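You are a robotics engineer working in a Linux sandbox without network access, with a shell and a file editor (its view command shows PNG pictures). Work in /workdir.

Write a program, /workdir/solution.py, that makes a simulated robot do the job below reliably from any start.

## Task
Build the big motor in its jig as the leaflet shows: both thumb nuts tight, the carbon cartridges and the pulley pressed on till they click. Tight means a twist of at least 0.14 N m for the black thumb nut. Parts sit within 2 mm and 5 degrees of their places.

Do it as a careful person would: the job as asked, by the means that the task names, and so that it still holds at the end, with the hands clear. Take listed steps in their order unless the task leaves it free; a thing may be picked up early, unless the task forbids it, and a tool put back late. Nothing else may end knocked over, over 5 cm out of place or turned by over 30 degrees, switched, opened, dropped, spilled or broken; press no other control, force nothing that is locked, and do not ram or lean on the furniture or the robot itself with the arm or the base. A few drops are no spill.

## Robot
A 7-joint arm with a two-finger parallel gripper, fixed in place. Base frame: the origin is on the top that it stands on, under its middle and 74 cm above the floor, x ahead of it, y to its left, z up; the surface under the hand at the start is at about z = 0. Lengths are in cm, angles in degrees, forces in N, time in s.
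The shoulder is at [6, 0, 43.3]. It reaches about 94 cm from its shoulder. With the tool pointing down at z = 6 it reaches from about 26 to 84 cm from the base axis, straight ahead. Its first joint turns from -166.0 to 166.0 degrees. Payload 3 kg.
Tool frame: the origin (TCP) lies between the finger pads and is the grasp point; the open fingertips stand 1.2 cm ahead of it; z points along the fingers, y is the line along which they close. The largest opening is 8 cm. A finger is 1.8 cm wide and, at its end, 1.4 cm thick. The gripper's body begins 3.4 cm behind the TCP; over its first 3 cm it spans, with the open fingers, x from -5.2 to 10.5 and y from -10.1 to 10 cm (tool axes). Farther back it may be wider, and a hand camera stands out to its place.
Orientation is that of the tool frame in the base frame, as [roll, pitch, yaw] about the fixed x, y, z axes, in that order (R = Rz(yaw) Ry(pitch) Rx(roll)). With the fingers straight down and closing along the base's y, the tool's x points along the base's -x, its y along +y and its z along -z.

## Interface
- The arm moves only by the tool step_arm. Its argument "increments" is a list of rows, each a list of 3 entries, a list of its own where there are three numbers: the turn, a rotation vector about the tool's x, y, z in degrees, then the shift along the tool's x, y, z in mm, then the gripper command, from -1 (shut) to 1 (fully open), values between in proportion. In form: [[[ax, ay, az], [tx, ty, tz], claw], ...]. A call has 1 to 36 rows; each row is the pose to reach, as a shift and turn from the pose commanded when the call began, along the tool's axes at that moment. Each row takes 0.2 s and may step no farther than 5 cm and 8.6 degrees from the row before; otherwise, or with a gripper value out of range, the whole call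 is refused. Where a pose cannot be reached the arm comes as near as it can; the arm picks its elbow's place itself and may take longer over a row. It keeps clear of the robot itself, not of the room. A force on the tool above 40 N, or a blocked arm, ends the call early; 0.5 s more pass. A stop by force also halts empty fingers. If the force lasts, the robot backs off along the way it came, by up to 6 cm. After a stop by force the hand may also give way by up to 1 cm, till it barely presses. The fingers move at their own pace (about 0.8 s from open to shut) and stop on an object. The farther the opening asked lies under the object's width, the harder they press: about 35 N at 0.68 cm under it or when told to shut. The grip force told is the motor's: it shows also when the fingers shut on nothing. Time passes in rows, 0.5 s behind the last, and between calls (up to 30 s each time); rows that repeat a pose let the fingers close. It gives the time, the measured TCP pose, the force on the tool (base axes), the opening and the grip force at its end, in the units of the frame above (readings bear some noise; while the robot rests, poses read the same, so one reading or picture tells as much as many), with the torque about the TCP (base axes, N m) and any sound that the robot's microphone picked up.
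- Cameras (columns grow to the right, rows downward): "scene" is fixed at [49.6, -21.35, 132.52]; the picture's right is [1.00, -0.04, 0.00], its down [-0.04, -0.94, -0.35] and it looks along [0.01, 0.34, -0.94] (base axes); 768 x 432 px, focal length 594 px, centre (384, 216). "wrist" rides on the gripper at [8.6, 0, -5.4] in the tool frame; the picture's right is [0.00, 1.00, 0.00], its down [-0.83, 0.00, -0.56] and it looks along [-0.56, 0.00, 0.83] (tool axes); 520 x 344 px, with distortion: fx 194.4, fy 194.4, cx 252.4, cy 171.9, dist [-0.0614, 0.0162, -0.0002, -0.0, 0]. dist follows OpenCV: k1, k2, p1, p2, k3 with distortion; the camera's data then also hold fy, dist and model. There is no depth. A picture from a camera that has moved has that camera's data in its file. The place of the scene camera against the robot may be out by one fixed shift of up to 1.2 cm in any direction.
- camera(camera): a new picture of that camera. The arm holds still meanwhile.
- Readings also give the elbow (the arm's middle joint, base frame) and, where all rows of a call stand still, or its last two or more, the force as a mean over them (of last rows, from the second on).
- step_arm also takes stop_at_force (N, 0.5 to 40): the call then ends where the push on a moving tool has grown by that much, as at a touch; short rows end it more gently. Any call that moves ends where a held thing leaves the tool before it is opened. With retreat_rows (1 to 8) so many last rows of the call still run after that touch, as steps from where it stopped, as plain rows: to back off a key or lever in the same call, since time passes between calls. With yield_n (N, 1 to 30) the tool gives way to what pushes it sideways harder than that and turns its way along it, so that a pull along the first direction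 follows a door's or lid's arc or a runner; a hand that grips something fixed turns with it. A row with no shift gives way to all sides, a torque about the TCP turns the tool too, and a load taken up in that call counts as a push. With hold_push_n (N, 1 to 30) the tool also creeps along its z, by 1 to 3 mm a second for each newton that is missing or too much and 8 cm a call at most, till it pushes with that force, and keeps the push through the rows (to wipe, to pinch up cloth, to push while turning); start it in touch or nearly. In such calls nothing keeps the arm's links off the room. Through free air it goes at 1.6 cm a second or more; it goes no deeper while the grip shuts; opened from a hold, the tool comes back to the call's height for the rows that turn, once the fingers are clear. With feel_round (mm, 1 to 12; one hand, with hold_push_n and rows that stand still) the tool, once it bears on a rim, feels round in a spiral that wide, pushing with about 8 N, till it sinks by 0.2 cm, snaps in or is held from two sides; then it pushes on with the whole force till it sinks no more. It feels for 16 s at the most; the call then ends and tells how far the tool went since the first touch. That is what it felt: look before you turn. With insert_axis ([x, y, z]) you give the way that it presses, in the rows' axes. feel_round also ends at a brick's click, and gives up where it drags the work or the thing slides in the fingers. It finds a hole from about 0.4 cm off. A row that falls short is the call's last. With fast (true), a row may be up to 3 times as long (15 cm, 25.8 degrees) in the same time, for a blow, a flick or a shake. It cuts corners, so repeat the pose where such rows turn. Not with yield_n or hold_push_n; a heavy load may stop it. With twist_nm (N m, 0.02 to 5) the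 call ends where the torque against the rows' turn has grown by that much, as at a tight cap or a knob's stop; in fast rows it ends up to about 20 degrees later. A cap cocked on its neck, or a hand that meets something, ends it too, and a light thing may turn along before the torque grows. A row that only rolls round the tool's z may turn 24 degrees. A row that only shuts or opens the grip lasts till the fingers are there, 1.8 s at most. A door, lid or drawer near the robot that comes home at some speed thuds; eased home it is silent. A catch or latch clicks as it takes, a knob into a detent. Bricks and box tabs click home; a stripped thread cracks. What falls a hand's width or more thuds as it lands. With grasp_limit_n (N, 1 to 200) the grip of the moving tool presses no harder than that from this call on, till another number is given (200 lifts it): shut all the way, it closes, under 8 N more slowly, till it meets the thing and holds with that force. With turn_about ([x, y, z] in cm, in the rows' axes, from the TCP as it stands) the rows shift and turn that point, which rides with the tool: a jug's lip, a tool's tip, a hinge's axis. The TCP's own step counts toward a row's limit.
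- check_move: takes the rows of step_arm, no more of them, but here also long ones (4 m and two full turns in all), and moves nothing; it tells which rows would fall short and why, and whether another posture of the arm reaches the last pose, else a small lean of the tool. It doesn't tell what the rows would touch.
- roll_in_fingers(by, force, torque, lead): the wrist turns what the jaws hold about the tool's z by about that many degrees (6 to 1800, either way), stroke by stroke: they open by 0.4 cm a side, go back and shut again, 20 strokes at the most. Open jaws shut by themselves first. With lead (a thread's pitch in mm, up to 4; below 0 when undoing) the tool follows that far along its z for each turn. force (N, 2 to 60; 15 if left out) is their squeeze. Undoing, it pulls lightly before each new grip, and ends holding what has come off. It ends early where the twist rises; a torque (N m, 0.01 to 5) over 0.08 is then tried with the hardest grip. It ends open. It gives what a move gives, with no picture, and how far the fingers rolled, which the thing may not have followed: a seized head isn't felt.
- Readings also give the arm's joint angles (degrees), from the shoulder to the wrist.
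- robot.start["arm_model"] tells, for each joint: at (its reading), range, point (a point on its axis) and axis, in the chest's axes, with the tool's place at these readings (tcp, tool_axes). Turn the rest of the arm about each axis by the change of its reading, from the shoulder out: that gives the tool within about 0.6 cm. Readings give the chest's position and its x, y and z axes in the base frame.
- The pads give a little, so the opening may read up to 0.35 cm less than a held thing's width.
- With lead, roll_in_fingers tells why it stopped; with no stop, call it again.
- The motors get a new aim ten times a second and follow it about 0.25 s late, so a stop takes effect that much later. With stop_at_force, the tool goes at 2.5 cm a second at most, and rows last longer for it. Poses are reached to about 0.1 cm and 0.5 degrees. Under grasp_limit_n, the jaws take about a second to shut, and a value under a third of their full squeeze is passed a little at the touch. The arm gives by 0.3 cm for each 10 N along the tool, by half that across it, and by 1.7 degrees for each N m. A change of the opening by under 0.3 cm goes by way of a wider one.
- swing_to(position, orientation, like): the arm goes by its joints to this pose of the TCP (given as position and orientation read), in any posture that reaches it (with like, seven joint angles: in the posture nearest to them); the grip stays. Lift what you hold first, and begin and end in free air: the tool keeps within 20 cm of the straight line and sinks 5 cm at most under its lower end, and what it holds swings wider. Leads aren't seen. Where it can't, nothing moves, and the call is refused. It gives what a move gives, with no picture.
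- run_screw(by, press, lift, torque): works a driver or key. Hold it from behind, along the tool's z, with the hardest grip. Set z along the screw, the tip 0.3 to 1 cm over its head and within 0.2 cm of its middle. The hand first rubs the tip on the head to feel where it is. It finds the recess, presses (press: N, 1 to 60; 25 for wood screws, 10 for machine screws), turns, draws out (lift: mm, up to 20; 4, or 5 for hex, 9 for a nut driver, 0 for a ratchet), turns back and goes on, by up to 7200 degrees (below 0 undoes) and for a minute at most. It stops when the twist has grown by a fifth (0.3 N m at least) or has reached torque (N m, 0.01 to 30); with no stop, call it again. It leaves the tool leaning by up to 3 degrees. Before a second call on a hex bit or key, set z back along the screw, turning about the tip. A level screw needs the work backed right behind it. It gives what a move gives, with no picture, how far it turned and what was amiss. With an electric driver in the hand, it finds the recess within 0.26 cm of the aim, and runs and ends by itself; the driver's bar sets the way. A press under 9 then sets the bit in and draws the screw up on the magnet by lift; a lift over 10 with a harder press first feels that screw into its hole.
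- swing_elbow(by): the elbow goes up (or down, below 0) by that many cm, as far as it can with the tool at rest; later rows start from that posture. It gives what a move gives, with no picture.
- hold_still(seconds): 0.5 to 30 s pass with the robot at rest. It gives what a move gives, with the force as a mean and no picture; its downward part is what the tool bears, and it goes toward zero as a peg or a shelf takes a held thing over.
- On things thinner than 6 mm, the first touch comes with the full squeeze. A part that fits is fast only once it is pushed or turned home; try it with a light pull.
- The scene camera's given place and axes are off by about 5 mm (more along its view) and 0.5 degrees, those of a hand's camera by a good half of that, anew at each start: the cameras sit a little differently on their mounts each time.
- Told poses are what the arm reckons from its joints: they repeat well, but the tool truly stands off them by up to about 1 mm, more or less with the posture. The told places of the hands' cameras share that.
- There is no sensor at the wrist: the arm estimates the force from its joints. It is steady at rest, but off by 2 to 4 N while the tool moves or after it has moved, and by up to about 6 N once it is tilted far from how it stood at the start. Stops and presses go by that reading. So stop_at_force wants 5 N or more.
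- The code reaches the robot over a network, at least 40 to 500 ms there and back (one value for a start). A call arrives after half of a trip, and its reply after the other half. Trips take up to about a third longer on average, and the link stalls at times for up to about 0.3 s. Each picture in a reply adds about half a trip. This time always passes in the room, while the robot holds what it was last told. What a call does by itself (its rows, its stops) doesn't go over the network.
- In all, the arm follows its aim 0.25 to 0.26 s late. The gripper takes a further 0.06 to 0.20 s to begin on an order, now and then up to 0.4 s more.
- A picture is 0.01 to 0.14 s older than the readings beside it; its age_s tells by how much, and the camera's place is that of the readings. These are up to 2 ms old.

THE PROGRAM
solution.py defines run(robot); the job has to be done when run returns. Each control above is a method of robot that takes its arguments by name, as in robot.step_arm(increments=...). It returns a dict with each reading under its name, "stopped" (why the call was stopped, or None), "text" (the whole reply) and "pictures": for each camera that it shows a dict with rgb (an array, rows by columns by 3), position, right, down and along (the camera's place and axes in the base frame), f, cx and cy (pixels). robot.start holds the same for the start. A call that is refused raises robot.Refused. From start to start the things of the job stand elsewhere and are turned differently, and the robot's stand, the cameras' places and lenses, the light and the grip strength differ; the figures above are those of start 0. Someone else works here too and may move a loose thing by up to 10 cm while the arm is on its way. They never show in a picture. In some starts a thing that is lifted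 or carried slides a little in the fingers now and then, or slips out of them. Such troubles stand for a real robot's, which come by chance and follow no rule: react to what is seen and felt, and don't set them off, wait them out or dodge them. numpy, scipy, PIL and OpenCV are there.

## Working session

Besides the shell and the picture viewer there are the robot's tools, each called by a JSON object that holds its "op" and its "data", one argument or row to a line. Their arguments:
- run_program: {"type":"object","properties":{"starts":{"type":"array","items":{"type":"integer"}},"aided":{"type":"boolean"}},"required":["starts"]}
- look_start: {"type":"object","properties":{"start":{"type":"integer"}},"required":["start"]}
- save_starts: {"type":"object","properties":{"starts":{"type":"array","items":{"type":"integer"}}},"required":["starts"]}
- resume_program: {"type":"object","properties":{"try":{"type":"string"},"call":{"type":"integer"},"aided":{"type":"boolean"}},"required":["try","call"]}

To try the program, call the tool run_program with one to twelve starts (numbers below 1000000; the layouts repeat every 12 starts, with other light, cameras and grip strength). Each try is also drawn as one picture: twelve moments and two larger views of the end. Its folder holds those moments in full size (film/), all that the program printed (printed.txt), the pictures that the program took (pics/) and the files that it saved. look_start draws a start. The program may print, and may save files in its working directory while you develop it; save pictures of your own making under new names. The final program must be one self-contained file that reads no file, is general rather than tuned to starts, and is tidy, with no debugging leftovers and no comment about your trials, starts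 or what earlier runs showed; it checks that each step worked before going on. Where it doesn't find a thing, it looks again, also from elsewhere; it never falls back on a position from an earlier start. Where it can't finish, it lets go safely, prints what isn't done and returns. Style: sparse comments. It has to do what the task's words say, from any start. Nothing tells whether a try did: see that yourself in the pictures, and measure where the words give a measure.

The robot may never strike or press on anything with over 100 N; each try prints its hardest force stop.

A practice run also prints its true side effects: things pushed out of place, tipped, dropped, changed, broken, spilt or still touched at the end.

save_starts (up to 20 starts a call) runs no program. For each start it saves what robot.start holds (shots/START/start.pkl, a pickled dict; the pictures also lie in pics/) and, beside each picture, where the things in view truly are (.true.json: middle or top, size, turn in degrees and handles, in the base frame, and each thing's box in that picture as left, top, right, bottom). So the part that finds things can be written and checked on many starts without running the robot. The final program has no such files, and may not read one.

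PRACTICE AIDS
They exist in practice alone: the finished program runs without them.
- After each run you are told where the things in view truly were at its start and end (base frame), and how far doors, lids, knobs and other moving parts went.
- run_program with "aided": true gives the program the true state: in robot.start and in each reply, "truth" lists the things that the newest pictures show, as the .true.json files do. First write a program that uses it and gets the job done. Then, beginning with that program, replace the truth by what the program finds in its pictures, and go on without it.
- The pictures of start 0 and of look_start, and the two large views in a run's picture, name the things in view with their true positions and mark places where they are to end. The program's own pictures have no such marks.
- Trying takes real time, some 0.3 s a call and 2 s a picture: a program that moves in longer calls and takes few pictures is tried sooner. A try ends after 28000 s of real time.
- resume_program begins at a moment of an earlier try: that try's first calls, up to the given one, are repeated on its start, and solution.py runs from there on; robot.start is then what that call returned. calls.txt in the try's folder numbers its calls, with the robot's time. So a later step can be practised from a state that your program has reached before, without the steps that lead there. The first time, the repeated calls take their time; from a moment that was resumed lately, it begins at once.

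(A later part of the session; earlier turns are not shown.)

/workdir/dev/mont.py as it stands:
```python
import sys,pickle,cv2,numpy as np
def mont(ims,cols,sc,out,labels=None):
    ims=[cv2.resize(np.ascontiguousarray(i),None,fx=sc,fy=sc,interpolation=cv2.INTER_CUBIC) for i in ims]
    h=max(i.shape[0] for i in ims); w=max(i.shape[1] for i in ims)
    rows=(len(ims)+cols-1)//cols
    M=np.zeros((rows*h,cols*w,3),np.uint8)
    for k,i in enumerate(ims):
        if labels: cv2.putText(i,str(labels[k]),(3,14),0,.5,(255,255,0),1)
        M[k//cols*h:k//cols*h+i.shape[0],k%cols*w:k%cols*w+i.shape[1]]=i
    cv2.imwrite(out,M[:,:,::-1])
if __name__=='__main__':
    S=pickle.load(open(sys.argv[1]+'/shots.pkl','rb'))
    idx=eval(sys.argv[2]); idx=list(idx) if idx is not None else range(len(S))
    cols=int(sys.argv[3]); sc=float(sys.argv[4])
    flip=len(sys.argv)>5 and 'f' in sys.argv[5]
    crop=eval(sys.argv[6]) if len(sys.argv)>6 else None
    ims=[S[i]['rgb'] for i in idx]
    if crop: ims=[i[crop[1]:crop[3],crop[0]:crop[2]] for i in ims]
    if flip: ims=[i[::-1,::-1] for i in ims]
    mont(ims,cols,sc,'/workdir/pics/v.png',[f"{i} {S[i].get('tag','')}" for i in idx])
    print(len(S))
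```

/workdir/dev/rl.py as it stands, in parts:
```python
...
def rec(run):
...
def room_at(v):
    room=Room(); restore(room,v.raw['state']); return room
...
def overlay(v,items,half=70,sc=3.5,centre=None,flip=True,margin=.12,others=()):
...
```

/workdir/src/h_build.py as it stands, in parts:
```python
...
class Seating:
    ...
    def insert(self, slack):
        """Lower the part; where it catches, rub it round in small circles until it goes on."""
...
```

{"op": "run_program", "data": {
  "starts": [96,97,98,99,100,101,102,103,104,105,106,107]
}}

```text
start 96: the program ran to its end; ended at 1825 s after 954 calls; force stops 0; side effects: none; picture: runs/033_start96/film.png
truly, at the start (base frame, cm): red pole piece middle [25.6, 30.2, 3.9], turned -120.0 degrees; blue pole piece middle [48.7, 18.0, 3.9], turned -174.0 degrees; ball bearing middle [33.5, 21.0, 3.0], turned 0.0 degrees; ball bearing middle [58.5, 21.0, 3.0], turned 0.0 degrees; armature middle [42.2, 44.2, 7.3], turned -89.0 degrees; steel motor housing middle [21.6, 40.0, 4.8], turned 43.0 degrees; brass spacer middle [25.6, 18.0, 2.6], turned -11.0 degrees; motor end plate middle [33.2, 37.3, 2.5], turned 56.0 degrees; white impeller middle [64.4, 45.8, 2.7], turned -91.0 degrees; black thumb nut middle [68.0, 15.2, 1.0], turned -94.0 degrees; black thumb nut middle [56.6, 45.6, 2.5], turned -115.0 degrees; carbon cartridge middle [56.4, 28.0, 3.3], turned -33.0 degrees; carbon cartridge middle [66.6, 41.2, 3.3], turned -4.0 degrees; brass pulley middle [84.2, 19.5, 0.7], turned -113.0 degrees; motor end bell middle [46.0, 25.5, 6.2], turned 0.0 degrees; big motor board middle [46.0, 32.5, 2.6], turned 0.0 degrees
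truly, at the end (base frame, cm): steel motor housing middle [46.0, 25.5, 5.4], turned -15.0 degrees; motor end plate middle [46.1, 25.5, 9.1], turned 1.0 degrees; white impeller middle [46.1, 25.5, 11.0], turned -130.0 degrees; black thumb nut middle [49.3, 25.5, 10.1], turned 137.0 degrees; black thumb nut middle [42.7, 25.5, 10.1], turned 99.0 degrees; carbon cartridge middle [46.1, 23.4, 9.3], turned 10.0 degrees; brass pulley middle [46.1, 25.5, 12.6], turned -62.0 degrees; motor end bell middle [46.0, 25.5, 6.2], turned 0.0 degrees; big motor board middle [46.0, 32.5, 2.6], turned 0.0 degrees; leaflet middle [40.0, 60.5, 13.3], turned 0.0 degrees
lower bearing: the ball bearing slipped out of the fingers.
housing: the motor housing couldn't be picked up.
housing: the motor housing couldn't be picked up.
The motor is built.

start 97: the program ran to its end; ended at 1151 s after 665 calls; force stops 0; side effects: none; picture: runs/033_start97/film.png
truly, at the start (base frame, cm): red pole piece middle [47.3, 7.0, 0.6], turned -3.0 degrees; ball bearing middle [33.5, 16.0, 3.0], turned 0.0 degrees; ball bearing middle [58.5, 16.0, 3.0], turned 0.0 degrees; armature middle [27.9, 33.4, 7.3], turned -147.0 degrees; steel motor housing middle [34.5, 8.1, 3.0], turned 43.0 degrees; brass spacer middle [37.9, 25.3, 2.6], turned -167.0 degrees; motor end plate middle [49.0, 33.5, 2.5], turned 165.0 degrees; white impeller middle [57.3, 8.5, 0.9], turned 135.0 degrees; black thumb nut middle [56.5, 40.7, 2.5], turned 79.0 degrees; black thumb nut middle [79.5, 24.2, 2.5], turned 32.0 degrees; carbon cartridge middle [40.8, 27.8, 3.3], turned 142.0 degrees; carbon cartridge middle [55.7, 22.3, 3.3], turned 23.0 degrees; brass pulley middle [73.9, 36.4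, 2.5], turned 97.0 degrees; motor end bell middle [46.0, 20.5, 6.2], turned 0.0 degrees; big motor board middle [46.0, 27.5, 2.6], turned 0.0 degrees
truly, at the end (base frame, cm): steel motor housing middle [46.0, 20.5, 5.4], turned 42.0 degrees; motor end plate middle [46.0, 20.5, 9.1], turned -1.0 degrees; white impeller middle [46.0, 20.5, 11.0], turned 105.0 degrees; black thumb nut middle [42.7, 20.5, 10.1], turned -60.0 degrees; black thumb nut middle [49.3, 20.5, 10.1], turned -50.0 degrees; carbon cartridge middle [46.0, 18.5, 9.3], turned 64.0 degrees; brass pulley middle [46.0, 20.5, 12.6], turned 97.0 degrees; motor end bell middle [46.0, 20.5, 6.2], turned 0.0 degrees; big motor board middle [46.0, 27.5, 2.6], turned 0.0 degrees; leaflet middle [43.4, 56.4, 13.3], turned 0.0 degrees
The motor is built.

start 98: the program ran to its end; ended at 1108 s after 598 calls; force stops 0; side effects: none; picture: runs/033_start98/film.png
truly, at the start (base frame, cm): red pole piece middle [43.2, 25.4, 3.9], turned -3.0 degrees; blue pole piece middle [20.1, 28.5, 3.9], turned 142.0 degrees; ball bearing middle [38.5, 11.0, 3.0], turned 0.0 degrees; ball bearing middle [63.5, 11.0, 3.0], turned 0.0 degrees; armature middle [63.0, 4.5, 5.5], turned 79.0 degrees; steel motor housing middle [30.2, 11.4, 4.8], turned -44.0 degrees; brass spacer middle [50.7, 3.4, 0.8], turned 82.0 degrees; motor end plate middle [59.6, 28.9, 2.5], turned 2.0 degrees; white impeller middle [74.8, 14.3, 2.7], turned -41.0 degrees; black thumb nut middle [42.0, 3.5, 0.7], turned -108.0 degrees; black thumb nut middle [86.8, 14.4, 2.5], turned -23.0 degrees; carbon cartridge middle [48.4, 9.5, 3.3], turned 78.0 degrees; carbon cartridge middle [58.0, 9.1, 3.3], turned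 -105.0 degrees; brass pulley middle [46.5, 4.1, 0.7], turned 10.0 degrees
truly, at the end (base frame, cm): steel motor housing middle [51.0, 15.5, 5.4], turned -35.0 degrees; motor end plate middle [51.0, 15.5, 9.1], turned 0.0 degrees; white impeller middle [51.0, 15.5, 11.0], turned -64.0 degrees; black thumb nut middle [47.7, 15.5, 10.1], turned 150.0 degrees; black thumb nut middle [54.3, 15.5, 10.1], turned -73.0 degrees; carbon cartridge middle [51.0, 13.4, 9.3], turned -105.0 degrees; brass pulley middle [51.0, 15.5, 12.6], turned -1.0 degrees; motor end bell middle [51.0, 15.5, 6.2], turned 0.0 degrees; big motor board middle [51.0, 22.5, 2.6], turned 0.0 degrees; leaflet middle [44.5, 51.0, 13.3], turned 0.0 degrees
housing: the motor housing slipped out of the fingers.
The motor is built.

start 99: the program ran to its end; ended at 1104 s after 663 calls; force stops 0; side effects: none; picture: runs/033_start99/film.png
truly, at the start (base frame, cm): red pole piece middle [37.9, 7.4, 2.1], turned 147.0 degrees; blue pole piece middle [32.8, 30.1, 3.9], turned 62.0 degrees; ball bearing middle [38.5, 16.0, 3.0], turned 0.0 degrees; ball bearing middle [63.5, 16.0, 3.0], turned 0.0 degrees; armature middle [16.6, 31.0, 7.3], turned 44.0 degrees; steel motor housing middle [40.8, 34.7, 4.8], turned 82.0 degrees; brass spacer middle [23.4, 9.9, 0.8], turned 98.0 degrees; motor end plate middle [78.7, 37.7, 2.5], turned 46.0 degrees; white impeller middle [86.6, 23.2, 2.7], turned 145.0 degrees; black thumb nut middle [71.9, 19.0, 2.5], turned 42.0 degrees; black thumb nut middle [85.0, 13.2, 2.5], turned -2.0 degrees; carbon cartridge middle [50.4, 15.2, 3.3], turned 156.0 degrees; carbon cartridge middle [80.1, 22.8, 3.3], turned 96.0 degrees; brass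 pulley middle [50.7, 7.6, 0.7], turned 43.0 degrees; leaflet middle [42.2, 54.9, 13.3], turned 0.0 degrees; big motor board middle [51.0, 27.5, 2.6], turned 0.0 degrees
truly, at the end (base frame, cm): steel motor housing middle [51.0, 20.5, 5.4], turned 57.0 degrees; motor end plate middle [51.1, 20.5, 9.1], turned 0.0 degrees; white impeller middle [51.1, 20.5, 11.0], turned 174.0 degrees; black thumb nut middle [47.7, 20.5, 10.1], turned -85.0 degrees; black thumb nut middle [54.3, 20.5, 10.1], turned -39.0 degrees; carbon cartridge middle [51.1, 18.4, 9.3], turned 130.0 degrees; brass pulley middle [51.1, 20.5, 12.6], turned 63.0 degrees; motor end bell middle [51.0, 20.5, 6.2], turned 0.0 degrees; big motor board middle [51.0, 27.5, 2.6], turned 0.0 degrees; leaflet middle [42.2, 54.9, 13.3], turned 0.0 degrees
The motor is built.

start 100: the program ran to its end; ended at 1196 s after 596 calls; force stops 0; side effects: none; picture: runs/033_start100/film.png
truly, at the start (base frame, cm): red pole piece middle [31.8, 19.7, 3.9], turned -21.0 degrees; blue pole piece middle [24.9, 30.7, 3.9], turned 24.0 degrees; ball bearing middle [38.5, 16.0, 3.0], turned 0.0 degrees; ball bearing middle [63.5, 16.0, 3.0], turned 0.0 degrees; armature middle [37.6, 30.5, 7.3], turned -155.0 degrees; steel motor housing middle [33.0, 8.8, 3.0], turned 174.0 degrees; brass spacer middle [45.3, 34.5, 2.6], turned 123.0 degrees; motor end plate middle [63.9, 33.8, 2.5], turned -87.0 degrees; white impeller middle [54.7, 9.2, 0.9], turned -18.0 degrees; black thumb nut middle [47.1, 29.9, 2.5], turned -150.0 degrees; black thumb nut middle [78.4, 7.9, 0.7], turned -158.0 degrees; carbon cartridge middle [52.1, 33.5, 3.3], turned -130.0 degrees; carbon cartridge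 middle [76.0, 35.5, 3.3], turned 30.0 degrees; brass pulley middle [80.8, 33.0, 2.5], turned 18.0 degrees; motor end bell middle [51.0, 20.5, 6.2], turned 0.0 degrees; big motor board middle [51.0, 27.5, 2.6], turned 0.0 degrees
truly, at the end (base frame, cm): steel motor housing middle [51.0, 20.5, 5.4], turned -167.0 degrees; motor end plate middle [51.0, 20.5, 9.1], turned 180.0 degrees; white impeller middle [51.0, 20.5, 11.0], turned -54.0 degrees; black thumb nut middle [47.7, 20.5, 10.1], turned -167.0 degrees; black thumb nut middle [54.3, 20.5, 10.1], turned -132.0 degrees; carbon cartridge middle [51.0, 18.4, 9.3], turned 60.0 degrees; brass pulley middle [51.0, 20.5, 12.6], turned 58.0 degrees; motor end bell middle [51.0, 20.5, 6.2], turned 0.0 degrees; big motor board middle [51.0, 27.5, 2.6], turned 0.0 degrees; leaflet middle [45.0, 55.5, 13.3], turned 0.0 degrees
The motor is built.

start 101: the program ran to its end; ended at 904 s after 502 calls; force stops 0; side effects: none; picture: runs/033_start101/film.png
truly, at the start (base frame, cm): red pole piece middle [23.4, 25.8, 3.9], turned 45.0 degrees; blue pole piece middle [43.4, 39.1, 3.9], turned 117.0 degrees; ball bearing middle [38.5, 21.0, 3.0], turned 0.0 degrees; ball bearing middle [63.5, 21.0, 3.0], turned 0.0 degrees; armature middle [27.0, 16.9, 7.3], turned 72.0 degrees; steel motor housing middle [21.9, 37.0, 4.8], turned 98.0 degrees; brass spacer middle [51.9, 19.3, 2.6], turned 164.0 degrees; motor end plate middle [73.0, 30.4, 2.5], turned -93.0 degrees; white impeller middle [86.9, 20.5, 2.7], turned -168.0 degrees; black thumb nut middle [56.5, 39.9, 2.5], turned 61.0 degrees; black thumb nut middle [56.2, 34.5, 2.5], turned -4.0 degrees; carbon cartridge middle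 [49.2, 44.8, 3.3], turned 46.0 degrees; carbon cartridge middle [47.4, 37.2, 3.3], turned 138.0 degrees; brass pulley middle [56.2, 16.8, 2.5], turned 71.0 degrees; motor end bell middle [51.0, 25.5, 6.2], turned 0.0 degrees; big motor board middle [51.0, 32.5, 2.6], turned 0.0 degrees
truly, at the end (base frame, cm): blue pole piece middle [51.5, 21.3, 3.2], turned 33.0 degrees; ball bearing middle [63.5, 21.0, 3.0], turned 0.0 degrees; armature middle [51.0, 25.8, 7.6], turned -60.0 degrees; steel motor housing middle [51.0, 25.7, 6.5], turned 48.0 degrees; brass spacer middle [51.0, 25.8, 8.6], turned 145.0 degrees; motor end plate middle [45.1, 7.5, 0.7], turned -120.0 degrees; white impeller middle [86.9, 20.5, 2.7], turned -168.0 degrees; black thumb nut middle [56.5, 39.9, 2.5], turned 61.0 degrees; black thumb nut middle [56.2, 34.5, 2.5], turned -4.0 degrees; carbon cartridge middle [49.2, 44.8, 3.3], turned 46.0 degrees; carbon cartridge middle [47.4, 37.2, 3.3], turned 138.0 degrees; brass pulley middle [56.2, 16.8, 2.5], turned 71.0 degrees; motor end bell middle [51.0, 25.5, 6.2], turned 0.0 degrees; big motor board middle [51.0, 32.5, 2.6], turned 0.0 degrees
armature: the armature slipped out of the fingers.
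end plate: the hand met something on its way.
end plate: the hand met something on its way.
end plate: the hand met something on its way.
end plate: the hand met something on its way.
end plate: the hand met something on its way.
end plate: the hand met something on its way.
end plate: the hand met something on its way.
end plate: the hand met something on its way.
Not done: end plate, upper bearing, first thumb nut, second thumb nut, first thumb nut tight, second thumb nut tight, first carbon cartridge, second carbon cartridge, impeller, pulley

start 102: the program ran to its end; ended at 1405 s after 738 calls; force stops 0; side effects: none; picture: runs/033_start102/film.png
truly, at the start (base frame, cm): red pole piece middle [64.6, 15.0, 2.1], turned -47.0 degrees; blue pole piece middle [22.0, 11.5, 0.6], turned -15.0 degrees; ball bearing middle [38.5, 21.0, 3.0], turned 0.0 degrees; ball bearing middle [63.5, 21.0, 3.0], turned 0.0 degrees; armature middle [39.3, 13.5, 5.5], turned -167.0 degrees; steel motor housing middle [56.9, 11.3, 2.6], turned 0.0 degrees; brass spacer middle [17.4, 35.5, 2.6], turned 18.0 degrees; motor end plate middle [39.8, 35.7, 2.5], turned -172.0 degrees; white impeller middle [73.9, 45.5, 2.7], turned 17.0 degrees; black thumb nut middle [51.6, 33.8, 2.5], turned 0.0 degrees; black thumb nut middle [81.7, 15.1, 0.7], turned 4.0 degrees; carbon cartridge middle [53.7, 39.6, 3.3], turned 74.0 degrees; carbon cartridge middle [66.4, 31.8, 3.3], turned 127.0 degrees; brass pulley middle [58.4, 35.6, 2.5], turned 169.0 degrees; motor end bell middle [51.0, 25.5, 6.2], turned 0.0 degrees; big motor board middle [51.0, 32.5, 2.6], turned 0.0 degrees
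truly, at the end (base frame, cm): ball bearing middle [51.1, 25.5, 9.7], turned 10.0 degrees; steel motor housing middle [51.0, 25.5, 5.4], turned 166.0 degrees; motor end plate middle [51.1, 25.5, 9.1], turned 179.0 degrees; white impeller middle [51.1, 25.5, 11.0], turned 31.0 degrees; black thumb nut middle [47.7, 25.5, 10.1], turned -81.0 degrees; black thumb nut middle [54.3, 25.5, 10.1], turned -95.0 degrees; carbon cartridge middle [51.0, 23.4, 9.3], turned 147.0 degrees; brass pulley middle [51.1, 25.5, 12.6], turned 149.0 degrees; motor end bell middle [51.0, 25.5, 6.2], turned 0.0 degrees; big motor board middle [51.0, 32.5, 2.6], turned 0.0 degrees; leaflet middle [45.0, 60.5, 13.3], turned 0.0 degrees
blue pole piece: the blue pole piece slipped out of the fingers.
impeller: the impeller slipped out of the fingers.
The motor is built.

start 103: the program ran to its end; ended at 1080 s after 586 calls; force stops 0; side effects: none; picture: runs/033_start103/film.png
truly, at the start (base frame, cm): red pole piece middle [18.1, 28.8, 3.9], turned -62.0 degrees; ball bearing middle [38.5, 21.0, 3.0], turned 0.0 degrees; ball bearing middle [63.5, 21.0, 3.0], turned 0.0 degrees; steel motor housing middle [46.7, 39.1, 4.8], turned 135.0 degrees; brass spacer middle [40.9, 39.7, 2.6], turned -77.0 degrees; motor end plate middle [72.7, 39.4, 2.5], turned -55.0 degrees; white impeller middle [74.0, 11.2, 0.9], turned -83.0 degrees; black thumb nut middle [73.7, 25.3, 2.5], turned -70.0 degrees; black thumb nut middle [64.7, 41.7, 2.5], turned 74.0 degrees; carbon cartridge middle [59.6, 24.9, 3.3], turned -119.0 degrees; carbon cartridge middle [80.8, 36.9, 3.3], turned -170.0 degrees; brass pulley middle [57.4, 12.9, 0.7], turned -147.0 degrees;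 motor end bell middle [51.0, 25.5, 6.2], turned 0.0 degrees; big motor board middle [51.0, 32.5, 2.6], turned 0.0 degrees
truly, at the end (base frame, cm): steel motor housing middle [51.0, 25.5, 5.4], turned 102.0 degrees; motor end plate middle [51.1, 25.4, 9.1], turned 179.0 degrees; white impeller middle [51.1, 25.4, 11.0], turned -100.0 degrees; black thumb nut middle [54.3, 25.5, 10.1], turned -162.0 degrees; black thumb nut middle [47.7, 25.5, 10.1], turned -73.0 degrees; carbon cartridge middle [51.0, 23.4, 9.3], turned -110.0 degrees; brass pulley middle [51.1, 25.4, 12.6], turned -137.0 degrees; motor end bell middle [51.0, 25.5, 6.2], turned 0.0 degrees; big motor board middle [51.0, 32.5, 2.6], turned 0.0 degrees; leaflet middle [44.2, 60.4, 13.3], turned 2.0 degrees
The motor is built.

start 104: the program ran to its end; ended at 1259 s after 749 calls; force stops 0; side effects: none; picture: runs/033_start104/film.png
truly, at the start (base frame, cm): red pole piece middle [29.5, -6.9, 1.5], turned -134.0 degrees; blue pole piece middle [45.0, -19.5, 3.9], turned 179.0 degrees; ball bearing middle [35.0, -5.3, 3.0], turned -45.0 degrees; ball bearing middle [52.7, -23.0, 3.0], turned -45.0 degrees; armature middle [29.5, 20.2, 7.3], turned -140.0 degrees; steel motor housing middle [41.3, 9.9, 4.8], turned -2.0 degrees; brass spacer middle [28.1, 7.3, 2.6], turned -140.0 degrees; motor end plate middle [58.1, -9.4, 2.5], turned -135.0 degrees; white impeller middle [52.3, -4.7, 2.7], turned -27.0 degrees; black thumb nut middle [62.3, -38.4, 2.5], turned -136.0 degrees; black thumb nut middle [68.7, -2.1, 2.5], turned -22.0 degrees; carbon cartridge middle [64.1, -11.8, 3.3], turned -152.0 degrees; carbon cartridge middle [76.2, -26.2, 3.3],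 turned 13.0 degrees; brass pulley middle [78.1, -34.2, 0.7], turned -40.0 degrees; leaflet middle [62.9, 22.8, 13.3], turned -44.0 degrees; big motor board middle [52.0, -6.0, 2.6], turned -45.0 degrees
truly, at the end (base frame, cm): steel motor housing middle [47.0, -11.0, 5.4], turned -49.0 degrees; motor end plate middle [47.0, -11.0, 9.1], turned 135.0 degrees; white impeller middle [47.0, -11.0, 11.0], turned -42.0 degrees; black thumb nut middle [49.3, -13.3, 10.1], turned 128.0 degrees; black thumb nut middle [44.7, -8.6, 10.1], turned -179.0 degrees; carbon cartridge middle [45.6, -12.5, 9.3], turned 35.0 degrees; brass pulley middle [47.0, -11.0, 12.6], turned 51.0 degrees; motor end bell middle [47.0, -11.0, 6.2], turned -45.0 degrees; big motor board middle [52.0, -6.0, 2.6], turned -45.0 degrees; leaflet middle [62.9, 22.8, 13.3], turned -44.0 degrees
The motor is built.

start 105: the program ran to its end; ended at 1134 s after 617 calls; force stops 0; side effects: none; picture: runs/033_start105/film.png
truly, at the start (base frame, cm): red pole piece middle [26.7, 8.8, 3.9], turned -70.0 degrees; blue pole piece middle [42.6, -1.0, 3.9], turned 55.0 degrees; ball bearing middle [35.0, -5.3, 3.0], turned -45.0 degrees; ball bearing middle [52.7, -23.0, 3.0], turned -45.0 degrees; armature middle [40.3, 11.7, 7.3], turned 117.0 degrees; steel motor housing middle [54.3, -1.8, 4.8], turned 45.0 degrees; motor end plate middle [69.6, -26.7, 3.1], turned -59.0 degrees; white impeller middle [42.5, -17.2, 2.7], turned 74.0 degrees; black thumb nut middle [75.1, -32.7, 2.5], turned 163.0 degrees; black thumb nut middle [54.4, -37.8, 0.7], turned -75.0 degrees; carbon cartridge middle [54.7, -14.3, 3.3], turned -159.0 degrees; carbon cartridge middle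 [57.6, -23.2, 3.3], turned 77.0 degrees; brass pulley middle [79.7, -21.0, 2.5], turned -40.0 degrees; motor end bell middle [47.0, -11.0, 6.2], turned -45.0 degrees; big motor board middle [52.0, -6.0, 2.6], turned -45.0 degrees
truly, at the end (base frame, cm): steel motor housing middle [47.0, -10.9, 5.4], turned 24.0 degrees; motor end plate middle [47.1, -11.0, 9.1], turned -46.0 degrees; white impeller middle [47.0, -11.0, 11.0], turned 18.0 degrees; black thumb nut middle [49.3, -13.3, 10.1], turned 54.0 degrees; black thumb nut middle [44.7, -8.6, 10.1], turned 179.0 degrees; carbon cartridge middle [45.6, -12.4, 9.3], turned 102.0 degrees; brass pulley middle [47.0, -11.0, 12.6], turned -36.0 degrees; motor end bell middle [47.0, -10.9, 6.2], turned -45.0 degrees; big motor board middle [52.0, -6.0, 2.6], turned -45.0 degrees; leaflet middle [66.2, 18.6, 13.3], turned -44.0 degrees
The motor is built.

start 106: the program ran to its end; ended at 1151 s after 549 calls; force stops 0; side effects: none; picture: runs/033_start106/film.png
truly, at the start (base frame, cm): red pole piece middle [26.0, 36.7, 3.9], turned -11.0 degrees; blue pole piece middle [26.2, 29.0, 3.9], turned -167.0 degrees; ball bearing middle [33.5, 21.0, 3.0], turned 0.0 degrees; ball bearing middle [58.5, 21.0, 3.0], turned 0.0 degrees; armature middle [35.7, 39.9, 7.3], turned 95.0 degrees; steel motor housing middle [48.9, 42.9, 4.8], turned -63.0 degrees; motor end plate middle [72.3, 34.7, 2.5], turned 88.0 degrees; white impeller middle [46.4, 31.9, 2.7], turned 176.0 degrees; black thumb nut middle [61.0, 17.4, 2.5], turned -103.0 degrees; black thumb nut middle [84.4, 22.7, 0.7], turned -156.0 degrees; carbon cartridge middle [41.9, 43.3, 3.3], turned -68.0 degrees; carbon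 cartridge middle [80.3, 20.7, 3.3], turned -162.0 degrees; brass pulley middle [67.3, 15.1, 0.7], turned -116.0 degrees
truly, at the end (base frame, cm): steel motor housing middle [46.0, 25.5, 5.4], turned -92.0 degrees; motor end plate middle [46.1, 25.5, 9.1], turned -1.0 degrees; white impeller middle [46.0, 25.5, 11.0], turned 111.0 degrees; black thumb nut middle [42.7, 25.5, 10.1], turned 175.0 degrees; black thumb nut middle [49.3, 25.5, 10.1], turned 169.0 degrees; carbon cartridge middle [46.1, 23.5, 9.3], turned -132.0 degrees; brass pulley middle [46.1, 25.5, 12.6], turned -126.0 degrees; motor end bell middle [46.0, 25.5, 6.2], turned 0.0 degrees; big motor board middle [46.0, 32.5, 2.6], turned 0.0 degrees; leaflet middle [40.0, 60.5, 13.3], turned 0.0 degrees
The motor is built.

start 107: the program ran to its end; ended at 999 s after 568 calls; force stops 0; side effects: none; picture: runs/033_start107/film.png
truly, at the start (base frame, cm): red pole piece middle [28.6, 12.0, 3.9], turned 6.0 degrees; blue pole piece middle [38.3, 28.6, 3.9], turned 143.0 degrees; ball bearing middle [38.5, 11.0, 3.0], turned 0.0 degrees; ball bearing middle [63.5, 11.0, 3.0], turned 0.0 degrees; armature middle [33.2, 0.3, 2.2], turned 140.0 degrees; steel motor housing middle [26.7, 22.3, 4.8], turned -124.0 degrees; brass spacer middle [19.1, 25.6, 2.6], turned 127.0 degrees; motor end plate middle [56.3, 33.8, 2.5], turned 176.0 degrees; white impeller middle [86.9, 18.1, 2.7], turned -127.0 degrees; black thumb nut middle [58.9, 14.9, 2.5], turned 36.0 degrees; black thumb nut middle [45.9, 4.9, 0.7], turned -64.0 degrees; carbon cartridge middle [44.2, 12.7, 3.3], turned 1.0 degrees; carbon cartridge middle [78.3, 23.4, 3.3], turned -98.0 degrees; brass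 pulley middle [63.3, 4.1, 0.7], turned 167.0 degrees; motor end bell middle [51.0, 15.5, 6.2], turned 0.0 degrees; big motor board middle [51.0, 22.5, 2.6], turned 0.0 degrees
truly, at the end (base frame, cm): steel motor housing middle [51.0, 15.5, 5.4], turned -152.0 degrees; motor end plate middle [51.0, 15.5, 9.1], turned 0.0 degrees; white impeller middle [51.0, 15.5, 11.0], turned -106.0 degrees; black thumb nut middle [47.7, 15.5, 10.1], turned -40.0 degrees; black thumb nut middle [54.3, 15.5, 10.1], turned -177.0 degrees; carbon cartridge middle [51.0, 13.4, 9.3], turned -71.0 degrees; brass pulley middle [51.0, 15.5, 12.6], turned 158.0 degrees; motor end bell middle [51.0, 15.5, 6.2], turned 0.0 degrees; big motor board middle [51.0, 22.5, 2.6], turned 0.0 degrees; leaflet middle [40.6, 50.6, 13.3], turned 2.0 degrees
The motor is built.
```

```bash
cd /workdir && grep -v -E '^  study' runs/033_start101/log.txt | sed -n 17,125p | cut -c1-200
```

```text
 exam [0.06 0.05 -0.03] tilt 0.01 q 0.59 h 0.62 0.62 131 last [-0.00 -0.00 0.00] #16
 exam [-0.02 0.03 -0.00] tilt 0.01 q 0.58 h 0.67 0.73 130 last [-0.00 0.01 0.00] #17
 exam [0.03 -0.01 -0.00] tilt 0.02 q 0.58 h 0.66 0.65 131 last [0.02 -0.00 0.00] #18
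 plan True w 2.20 ov 0.39 lean -0.02 0.00 lean 0.00 3.45 [51.01 25.52 3.08] #18
 exam [0.00 0.01 0.01] tilt 0.02 q 0.58 h 0.68 0.74 161 last [0.01 0.00 0.00] #19
 grip [-0.03 -0.01 0.01] 2.14 2.20 [-2.30 -0.80 1.00] #19
 inhand 1.00 0.54 [0.00 0.04 -0.05] [0.01 0.16 -0.00] w 2.12 #20
 anchor [0.00 0.02 0.02] -0.25 #20
 inhand 0.96 0.46 [0.02 0.01 -0.01] [-0.04 0.34 0.02] w 2.12 #21
 anchor [0.01 -0.01 -0.05] -0.08 #21
  stop 0.06 [-3.90 0.90 1.70] #21
 inhand 0.99 0.47 [0.01 0.01 -0.01] [-0.10 0.10 0.01] w 2.12 #22
 anchor [-0.00 0.01 -0.05] -0.11 #22
  down? 0.07 0.40 #22
  press [-0.05 -0.03 0.02] [-2.40 0.90 1.60] #22
 verify 101 [0.01 0.01 0.02] 0.56 [-0.04 -0.04 0.29] 0.55 [0.01 0.00 0.83] 0.39 q [0.00 0.00] #23
STEP 1 blue pole piece call 85 t 149.20 cpu 32.14 MB 262 [6, 26, 21, 132, -22, 25, 5] #23
 exam [0.05 -0.02 -0.01] tilt 0.03 q 0.76 h 0.74 0.74 118 last [-0.00 0.00 0.00] #24
 plan True w 0.77 ov 1.20 lean -0.03 0.02 lean 0.00 0.56 [51.01 25.52 2.78] #24
 exam [-0.01 -0.05 -0.01] tilt 0.12 q 0.74 h 0.71 0.71 149 last [0.00 -0.02 0.00] #25
 grip [-0.01 0.02 0.03] 0.76 0.77 [-3.30 0.90 0.90] #25
 inhand 1.44 0.90 [-0.05 -0.00 -0.03] [0.46 0.59 0.29] w 0.76 #26
 anchor [-0.01 -0.00 0.01] -0.04 #26
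 inhand 1.38 0.85 [0.01 0.01 -0.02] [0.43 -0.27 -0.56] w 0.76 #27
 anchor [-0.03 -0.02 -0.02] -0.13 #27
  slide 0.10 0.34 0.31 #27
  slide 0.03 0.34 0.33 #27
  slide -0.04 0.34 0.11 #27
  drop 0.30 #27
 inhand 1.38 0.88 [-0.00 0.01 -0.02] [-0.02 -0.26 -0.22] w 0.76 #28
 anchor [-0.05 0.02 -0.03] -0.08 #28
  down? 0.05 0.30 #28
 verify 109 [0.00 0.03 0.05] 0.76 [-0.05 0.03 0.26] 0.75 [-0.02 0.03 0.77] 0.53 q [0.55 0.61] #29
STEP 2 red pole piece call 117 t 207.30 cpu 38.17 MB 262 [9, 24, 16, 135, -16, 22, 40] #29
 exam [0.02 0.03 0.02] tilt 0.25 q 0.80 h 0.74 0.75 142 last [0.00 -0.00 0.00] #30
 plan True w 0.77 ov 1.20 lean -0.25 1.06 lean 0.00 0.58 [51.01 25.52 2.78] #30
 exam [-0.00 0.00 0.02] tilt 0.26 q 0.77 h 0.76 0.78 150 last [-0.00 0.01 0.01] #31
 grip [-0.03 -0.02 -0.02] 0.76 0.77 [-1.50 0.50 0.60] #31
 inhand 1.44 0.88 [0.06 0.03 -0.00] [-0.18 0.14 -0.16] w 0.76 #32
 anchor [-0.05 -0.01 -0.00] 0.13 #32
 inhand 1.41 0.84 [0.02 -0.01 -0.02] [-0.13 0.13 0.18] w 0.76 #33
 anchor [-0.05 0.00 -0.02] 0.14 #33
  slide 0.10 0.36 0.38 #33
  slide 0.03 0.36 0.37 #33
  slide -0.04 0.36 0.38 #33
  slide -0.11 0.36 0.20 #33
  drop 0.28 #33
 inhand 1.33 0.84 [0.01 -0.01 -0.01] [-0.20 -0.05 0.38] w 0.76 #34
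 anchor [-0.02 0.00 -0.06] 0.14 #34
  down? 0.06 0.30 #34
 verify 113 [-0.02 -0.05 0.06] 0.70 [-0.09 -0.03 0.26] 0.73 [-0.08 -0.04 0.66] 0.54 q [0.57 0.64] #35
STEP 3 armature call 149 t 270.90 cpu 44.52 MB 262 [8, 27, 21, 130, -22, 26, 46] #35
 exam [-0.01 0.03 -0.05] tilt 0.11 q 0.70 h 0.84 0.83 204 last [0.00 -0.00 0.00] #36
 plan True w 0.80 ov 1.79 lean 12.05 1.15 lean 12.00 0.64 [51.01 25.52 2.03] #36
 exam [-0.02 0.01 0.02] tilt 0.09 q 0.69 h 0.82 0.82 204 last [-0.00 0.00 0.00] #37
 grip [-0.00 -0.04 -0.03] 0.77 0.80 [-3.50 -0.20 0.80] #37
   HEARD thud 293.70 #37
   STOPPED heard: thud | stopped in row 13: the held thing left the tool; the commanded pose is now the measured one #37
TROUBLE the armature slipped out of the fingers 293.70 heard: thud | stopped in row 13: the held thing left the tool; the commanded pose is now the measured one [-2.2, 24.4, 33.6, 126.0, -32.4, 46.2, 
STEP 3 armature call 163 t 299.40 cpu 46.84 MB 262 [-2, 24, 34, 126, -32, 46, -25] #37
 found armature [44.51 24.22 3.98] 76.97 0.32 #39
 exam [-0.35 -0.23 0.01] tilt 76.98 q 0.20 h 0.46 0.48 275 last [-0.02 0.00 0.00] #40
 exam [0.24 0.23 0.00] tilt 76.99 q 0.30 h 0.44 0.44 255 last [0.00 0.03 0.00] #41
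 exam [0.13 -0.03 -0.08] tilt 76.85 q 0.37 h 0.41 0.42 280 last [-0.01 -0.03 -0.00] #42
 weak 0.41 0.37 #42
 exam [-0.12 0.62 0.08] tilt 77.03 q 0.39 h 0.42 0.43 279 last [-0.01 0.03 0.00] #51
 exam [0.20 -0.52 -0.01] tilt 77.08 q 0.41 h 0.41 0.41 274 last [0.00 -0.03 -0.00] #52
 exam [0.33 0.23 -0.61] tilt 64.43 q 0.50 h 0.66 0.81 189 last [0.00 0.00 0.00] #53
 plan True w 0.80 ov 1.27 lean 18.21 4.31 lean 66.00 7.48 [51.01 25.52 2.03] #53
 exam [0.01 -0.06 -0.00] tilt 64.29 q 0.50 h 0.66 0.81 170 last [0.02 -0.06 0.00] #54
 grip [0.03 0.04 0.01] 0.74 0.80 [-1.90 -1.50 1.70] #54
 inhand 1.12 0.41 [0.02 -0.01 0.03] [-0.00 -0.14 -0.04] w 0.74 #55
 anchor [0.01 -0.04 0.02] -0.04 #55
 inhand 1.15 0.45 [0.01 -0.01 -0.01] [0.00 0.02 0.09] w 0.74 #56
 anchor [0.02 -0.02 0.05] -0.07 #56
  stop 0.01 [-5.40 -2.10 0.70] #56
 inhand 1.15 0.43 [0.00 -0.00 -0.00] [-0.00 -0.03 -0.05] w 0.74 #57
 anchor [0.00 -0.01 0.02] -0.01 #57
  down? 0.02 0.20 #57
 verify 162 [-0.01 -0.04 0.00] 0.72 [-0.02 -0.04 0.23] 0.70 [-0.07 -0.09 0.69] 0.55 q [0.10 0.89] #58
STEP 4 spacer call 237 t 438.40 cpu 79.85 MB 281 [22, 55, 28, 86, -50, 111, -14] #58
 exam [-0.04 0.02 0.01] tilt 0.00 q 0.71 h 0.57 0.54 52 last [-0.01 0.00 0.00] #59
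 plan True w 1.28 ov 0.76 lean 0.00 1.36 lean 0.00 1.82 [51.01 25.52 7.78] #59
 exam [0.04 0.08 0.00] tilt 0.01 q 0.72 h 0.60 0.64 69 last [0.01 0.01 0.00] #60
 grip [0.04 -0.00 -0.04] 1.22 1.28 [-1.90 -0.50 0.60] #60
 inhand 1.18 0.81 [-0.06 0.01 0.00] [0.06 -3.71 0.02] w 1.22 #61
 anchor [0.01 -0.03 -0.01] -0.23 #61
 shaft [0.00 0.01 0.00] #61
  stop -0.06 [-3.70 -0.70 1.50] #61
 inhand 1.03 0.60 [-0.03 0.01 -0.01] [0.05 0.11 0.03] w 1.22 #62
 anchor [-0.02 -0.00 -0.02] -0.23 #62
  down? -0.06 0.20 #62
 verify 46 [-0.02 0.04 0.01] 0.53 [0.01 -0.01 0.38] 0.50 [0.02 -0.01 0.83] 0.43 q [0.46 0.28] #63
STEP 5 housing call 260 t 479.60 cpu 83.61 MB 281 [-15, 34, 42, 128, -41, 37, 8] #63
 exam [0.08 0.02 -0.05] tilt 0.24 q 0.57 h 0.63 0.63 279 last [-0.00 0.00 -0.00] #64
 plan True w 5.30 ov 1.20 lean -0.24 0.01 lean 0.00 1.83 [51.01 25.52 3.83] #64
 exam [-0.01 0.02 0.02] tilt 0.23 q 0.58 h 0.65 0.69 281 last [-0.01 0.02 -0.01] #65
 grip [-0.01 0.02 -0.05] 5.18 5.30 [-3.00 -2.10 0.50] #65
 inhand 1.09 0.60 [-0.05 0.02 0.30] [0.08 0.19 0.01] w 5.17 #66
 anchor [-0.02 -0.04 0.01] -0.07 #66
 inhand 1.09 0.52 [0.01 0.00 0.56] [-0.07 0.17 0.00] w 5.17 #67
 anchor [-0.02 0.02 -0.01] -0.17 #67
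  stop 0.16 [-3.30 -1.70 3.30] #67
 inhand 1.09 0.47 [-0.00 -0.00 0.01] [0.05 0.31 -0.01] w 5.17 #68
 anchor [-0.03 -0.01 -0.01] -0.14 #68
  down? 0.16 0.20 #68
 verify 199 [-0.00 0.01 0.07] 0.29 [0.13 0.04 0.37] 0.33 [0.02 0.01 0.83] 0.36 q [0.06 0.18] #69
 verify 219 [-0.02 -0.01 0.05] 0.40 [-0.00 -0.05 0.37] 0.38 [0.03 -0.09 0.85] 0.38 q [0.11 0.17] #70
STEP 6 end plate call 290 t 534.80 cpu 91.86 MB 281 [-13, 38, 43, 129, -74, 40, -51] #70
```

```bash
cd /workdir && awk '/^STEP 5/{p=1} /^STEP 6/{p=0} p' runs/033_start96/log.txt | grep -v -E '^  study' | cut -c1-160 | head -50; grep -c . runs/033_start96/log.txt
```

```text
STEP 5 housing call 221 t 419.20 cpu 92.93 MB 266 [-8, 26, 38, 138, -56, 31, -54] #51
 exam [0.22 -0.15 0.38] tilt 95.83 q 0.30 h 0.45 0.44 258 last [-0.00 0.00 0.00] #52
 exam [6.01 -1.16 -0.37] tilt 83.81 q 0.26 h 0.37 0.15 174 last [-0.01 -0.00 0.00] #53
  swung [12.30 29.60 73.80 155.60 -70.90 46.40 -13.70] [88.8, -12.9, 2.7, 144.3, 1.1, 48.8, -45.8] (0.04848691399424872, 0.3097632928997806)  #54
 found motor housing [6.38 27.53 2.61] 90.01 0.36 #55
 exam [-3.28 -4.46 0.00] tilt 90.00 q 0.37 h 0.15 0.15 261 last [-0.00 0.00 0.00] #56
 found motor housing [6.60 25.04 2.61] 90.00 0.47 #58
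 exam [0.33 -0.18 -0.08] tilt 83.00 q 0.43 h 0.71 0.71 217 last [0.00 -0.01 0.00] #59
 exam [2.99 3.66 0.06] tilt 90.02 q 0.38 h 0.28 0.33 276 last [-0.00 -0.00 -0.00] #60
 gone motor housing [6.93 25.53 2.58] 0.05 0.81 #61
 found motor housing [6.42 20.93 2.61] 90.00 0.39 #61
 exam [-1.90 3.11 -2.64] tilt 0.02 q 0.36 h 0.21 0.21 198 last [-0.00 0.00 0.00] #62
 found motor housing [6.01 35.33 2.61] 90.00 0.33 #64
 exam [0.04 3.19 0.00] tilt 90.00 q 0.31 h 0.18 0.17 172 last [0.00 -0.00 0.00] #65
 found motor housing [6.14 28.11 2.61] 90.00 0.34 #67
 exam [-2.47 0.47 0.00] tilt 90.00 q 0.43 h 0.29 0.30 144 last [-0.00 0.00 0.00] #68
 exam [-0.26 -0.51 0.25] tilt 88.31 q 0.39 h 0.23 0.19 122 last [-0.00 -0.01 0.00] #69
 found motor housing [6.58 25.65 2.61] 90.00 0.43 #71
 exam [0.30 -0.32 -0.30] tilt 79.15 q 0.32 h 0.66 0.66 258 last [0.00 -0.01 0.00] #72
 exam [-0.11 -0.41 0.57] tilt 79.12 q 0.32 h 0.49 0.28 251 last [-0.01 0.00 0.00] #73
 exam [0.00 -0.01 0.03] tilt 79.12 q 0.24 h 0.39 0.13 194 last [0.00 0.00 -0.00] #74
 found motor housing [6.10 25.92 2.61] 90.00 0.43 #76
 exam [-3.14 -1.70 0.00] tilt 90.01 q 0.38 h 0.21 0.21 244 last [-0.00 0.00 0.00] #77
 found motor housing [23.92 13.90 2.61] 90.00 0.38 #79
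 exam [0.11 0.06 0.00] tilt 90.00 q 0.40 h 0.29 0.29 138 last [-0.00 0.00 0.00] #80
 exam [-1.31 0.00 0.01] tilt 89.99 q 0.30 h 0.22 0.19 254 last [-0.00 0.01 0.00] #81
 found motor housing [4.24 32.78 2.61] 90.00 0.42 #83
 exam [-1.66 4.56 0.00] tilt 90.00 q 0.36 h 0.24 0.24 161 last [0.00 -0.00 0.00] #84
 found motor housing [6.47 25.17 2.61] 90.01 0.45 #86
 exam [-3.26 3.63 0.01] tilt 90.00 q 0.45 h 0.24 0.24 166 last [-0.00 -0.00 0.00] #87
 found motor housing [6.12 25.84 2.61] 90.00 0.44 #89
 exam [3.56 2.81 0.00] tilt 90.00 q 0.50 h 0.28 0.27 139 last [0.00 0.00 0.00] #90
 gone motor housing [6.61 25.56 2.61] 0.10 0.93 #91
 found motor housing [20.20 10.78 2.61] 90.00 0.36 #91
TROUBLE the motor housing couldn't be picked up 649.40  [72.3, 21.4, 9.6, 156.2, 6.7, 27.0, -171.1] #91
STEP 5 housing call 353 t 658.00 cpu 148.04 MB 266 [70, 6, 13, 160, 9, 39, -172] #91
 exam [-5.19 5.33 -0.00] tilt 90.01 q 0.37 h 0.23 0.23 238 last [0.01 0.00 -0.00] #92
 found motor housing [10.09 11.28 2.98] 0.01 0.50 #94
 exam [1.02 1.62 -0.02] tilt 5.00 q 0.40 h 0.53 0.53 157 last [-0.00 0.00 -0.00] #95
 exam [1.67 0.26 -0.08] tilt 0.07 q 0.37 h 0.29 0.15 199 last [-0.00 0.02 0.00] #96
 found motor housing [8.33 14.85 2.98] 0.01 0.51 #98
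 exam [0.08 0.08 -0.05] tilt 0.02 q 0.36 h 0.33 0.33 185 last [0.00 -0.00 -0.00] #99
 exam [-1.25 -1.76 2.69] tilt 90.00 q 0.24 h 0.21 0.24 150 last [0.01 -0.00 0.00] #100
 found motor housing [6.50 14.72 2.63] 89.99 0.50 #102
 exam [6.63 2.38 0.02] tilt 89.97 q 0.28 h 0.18 0.18 204 last [-0.00 0.00 0.01] #103
 found motor housing [2.73 16.43 2.62] 90.00 0.50 #105
 exam [-0.50 6.51 -0.01] tilt 90.00 q 0.42 h 0.19 0.19 158 last [-0.00 -0.00 0.00] #106
 found motor housing [21.74 13.93 2.62] 89.99 0.31 #108
 exam [5.40 -2.39 -0.00] tilt 90.00 q 0.40 h 0.15 0.15 146 last [0.00 0.01 0.00] #109
 found motor housing [8.65 14.19 2.61] 90.00 0.42 #111
412
```

```bash
cd /workdir && python3 - <<'E'
import sys; sys.path.insert(0,'dev')
from rl import *
V=rec('033_start101')
idx=[35,38,39,40,42,51,53,54,55]
ims=[]
for i in idx:
    v=V[i]; room=room_at(v)
    ims.append(overlay(v,[],90,2.4,room.jig((-2,0,4))))
mont(ims,3,1,'/workdir/pics/v.png',[f'{i} {V[i].tag}' for i in idx])
E
sed -n '/^15[0-9] \|^16[0-9] /p' runs/033_start101/moves.txt | cut -c1-200
```

```text
150 check_move 6 {} None None None None None None None
151 step_arm 19 {} 276.4 [26.51, 20.19, 13.41] [-180.0, -27.2, -81.4] [-2.1, -2.1, 0.7] 7.97 [14.9, 14.8, 31.9, 158.1, -49.7, 39.0, -4.3] None
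152 camera 0 {'camera': 'wrist'} None None None None None None None
153 step_arm 11 {} 281.1 [27.1, 17.03, 14.76] [-179.9, -12.2, -131.5] [-3.0, -0.8, 1.0] 3.28 [2.2, 5.5, 32.6, 169.2, -18.6, 18.9, 4.7] None
154 camera 0 {'camera': 'wrist'} None None None None None None None
155 step_arm 3 {} 283.8 [27.06, 16.99, 14.75] [-179.8, -12.2, -131.4] [-4.0, 1.8, 3.4] 1.87 [2.2, 5.5, 32.5, 169.3, -18.7, 18.9, 4.8] None
156 step_arm 11 {'stop_at_force': 8} 286.8 [27.06, 16.97, 9.87] [-179.8, -12.2, -131.5] [-3.4, 0.2, 0.4] 1.87 [12.5, 19.7, 14.9, 163.4, -47.4, 13.1, 26.1] None
157 step_arm 3 {} 288.8 [27.05, 16.97, 9.87] [-179.8, -12.2, -131.4] [-3.5, -0.2, 0.8] 0.77 [12.5, 19.7, 14.9, 163.3, -47.5, 13.0, 26.1] None
158 step_arm 4 {} 290.3 [27.02, 17.04, 14.74] [-179.9, -12.2, -131.4] [-2.3, 0.0, -1.7] 0.77 [-1.1, 5.7, 35.6, 169.2, -19.8, 19.0, 5.6] None
159 step_arm 13 {} 293.7 [51.22, 25.66, 20.49] [-179.7, -12.2, -99.9] [-2.2, 2.0, -0.3] 0.0 [-2.2, 24.4, 33.6, 126.0, -32.4, 46.2, -24.9] stopped in row 13: the held thing left the tool; the commanded
160 step_arm 5 {} 295.5 [51.18, 25.67, 20.46] [-179.7, -12.2, -99.9] [-3.9, 0.4, 1.1] 0.0 [-2.1, 24.4, 33.6, 126.1, -32.4, 46.2, -24.9] None
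161 step_arm 1 {} 296.5 [51.17, 25.67, 20.46] [-179.7, -12.2, -99.9] [-4.2, -0.1, 1.3] 0.0 [-2.1, 24.4, 33.6, 126.1, -32.4, 46.2, -24.9] None
162 step_arm 1 {} 297.4 [51.18, 25.66, 20.46] [-179.7, -12.2, -99.9] [-3.9, -0.2, 0.5] 0.0 [-2.1, 24.4, 33.6, 126.1, -32.4, 46.2, -24.9] None
163 step_arm 2 {} 299.4 [51.18, 25.66, 20.46] [-179.7, -12.2, -99.9] [-3.6, -0.6, 0.6] 7.99 [-2.1, 24.4, 33.6, 126.1, -32.4, 46.2, -24.9] None
164 check_move 2 {} None None None None None None None
165 step_arm 5 {} 301.4 [51.16, 24.96, 16.05] [-180.0, -14.9, -80.2] [-2.6, 0.8, 1.6] 7.99 [0.3, 29.7, 30.2, 126.3, -45.4, 42.3, -33.9] None
166 camera 0 {'camera': 'wrist'} None None None None None None None
167 check_move 4 {} None None None None None None None
168 step_arm 13 {} 305.5 [50.55, 25.26, 16.13] [179.9, -14.9, -150.4] [-3.8, -1.3, 0.9] 7.99 [2.9, 30.4, 26.2, 122.4, -18.4, 46.7, 12.7] None
169 camera 0 {'camera': 'wrist'} None None None None None None None
```

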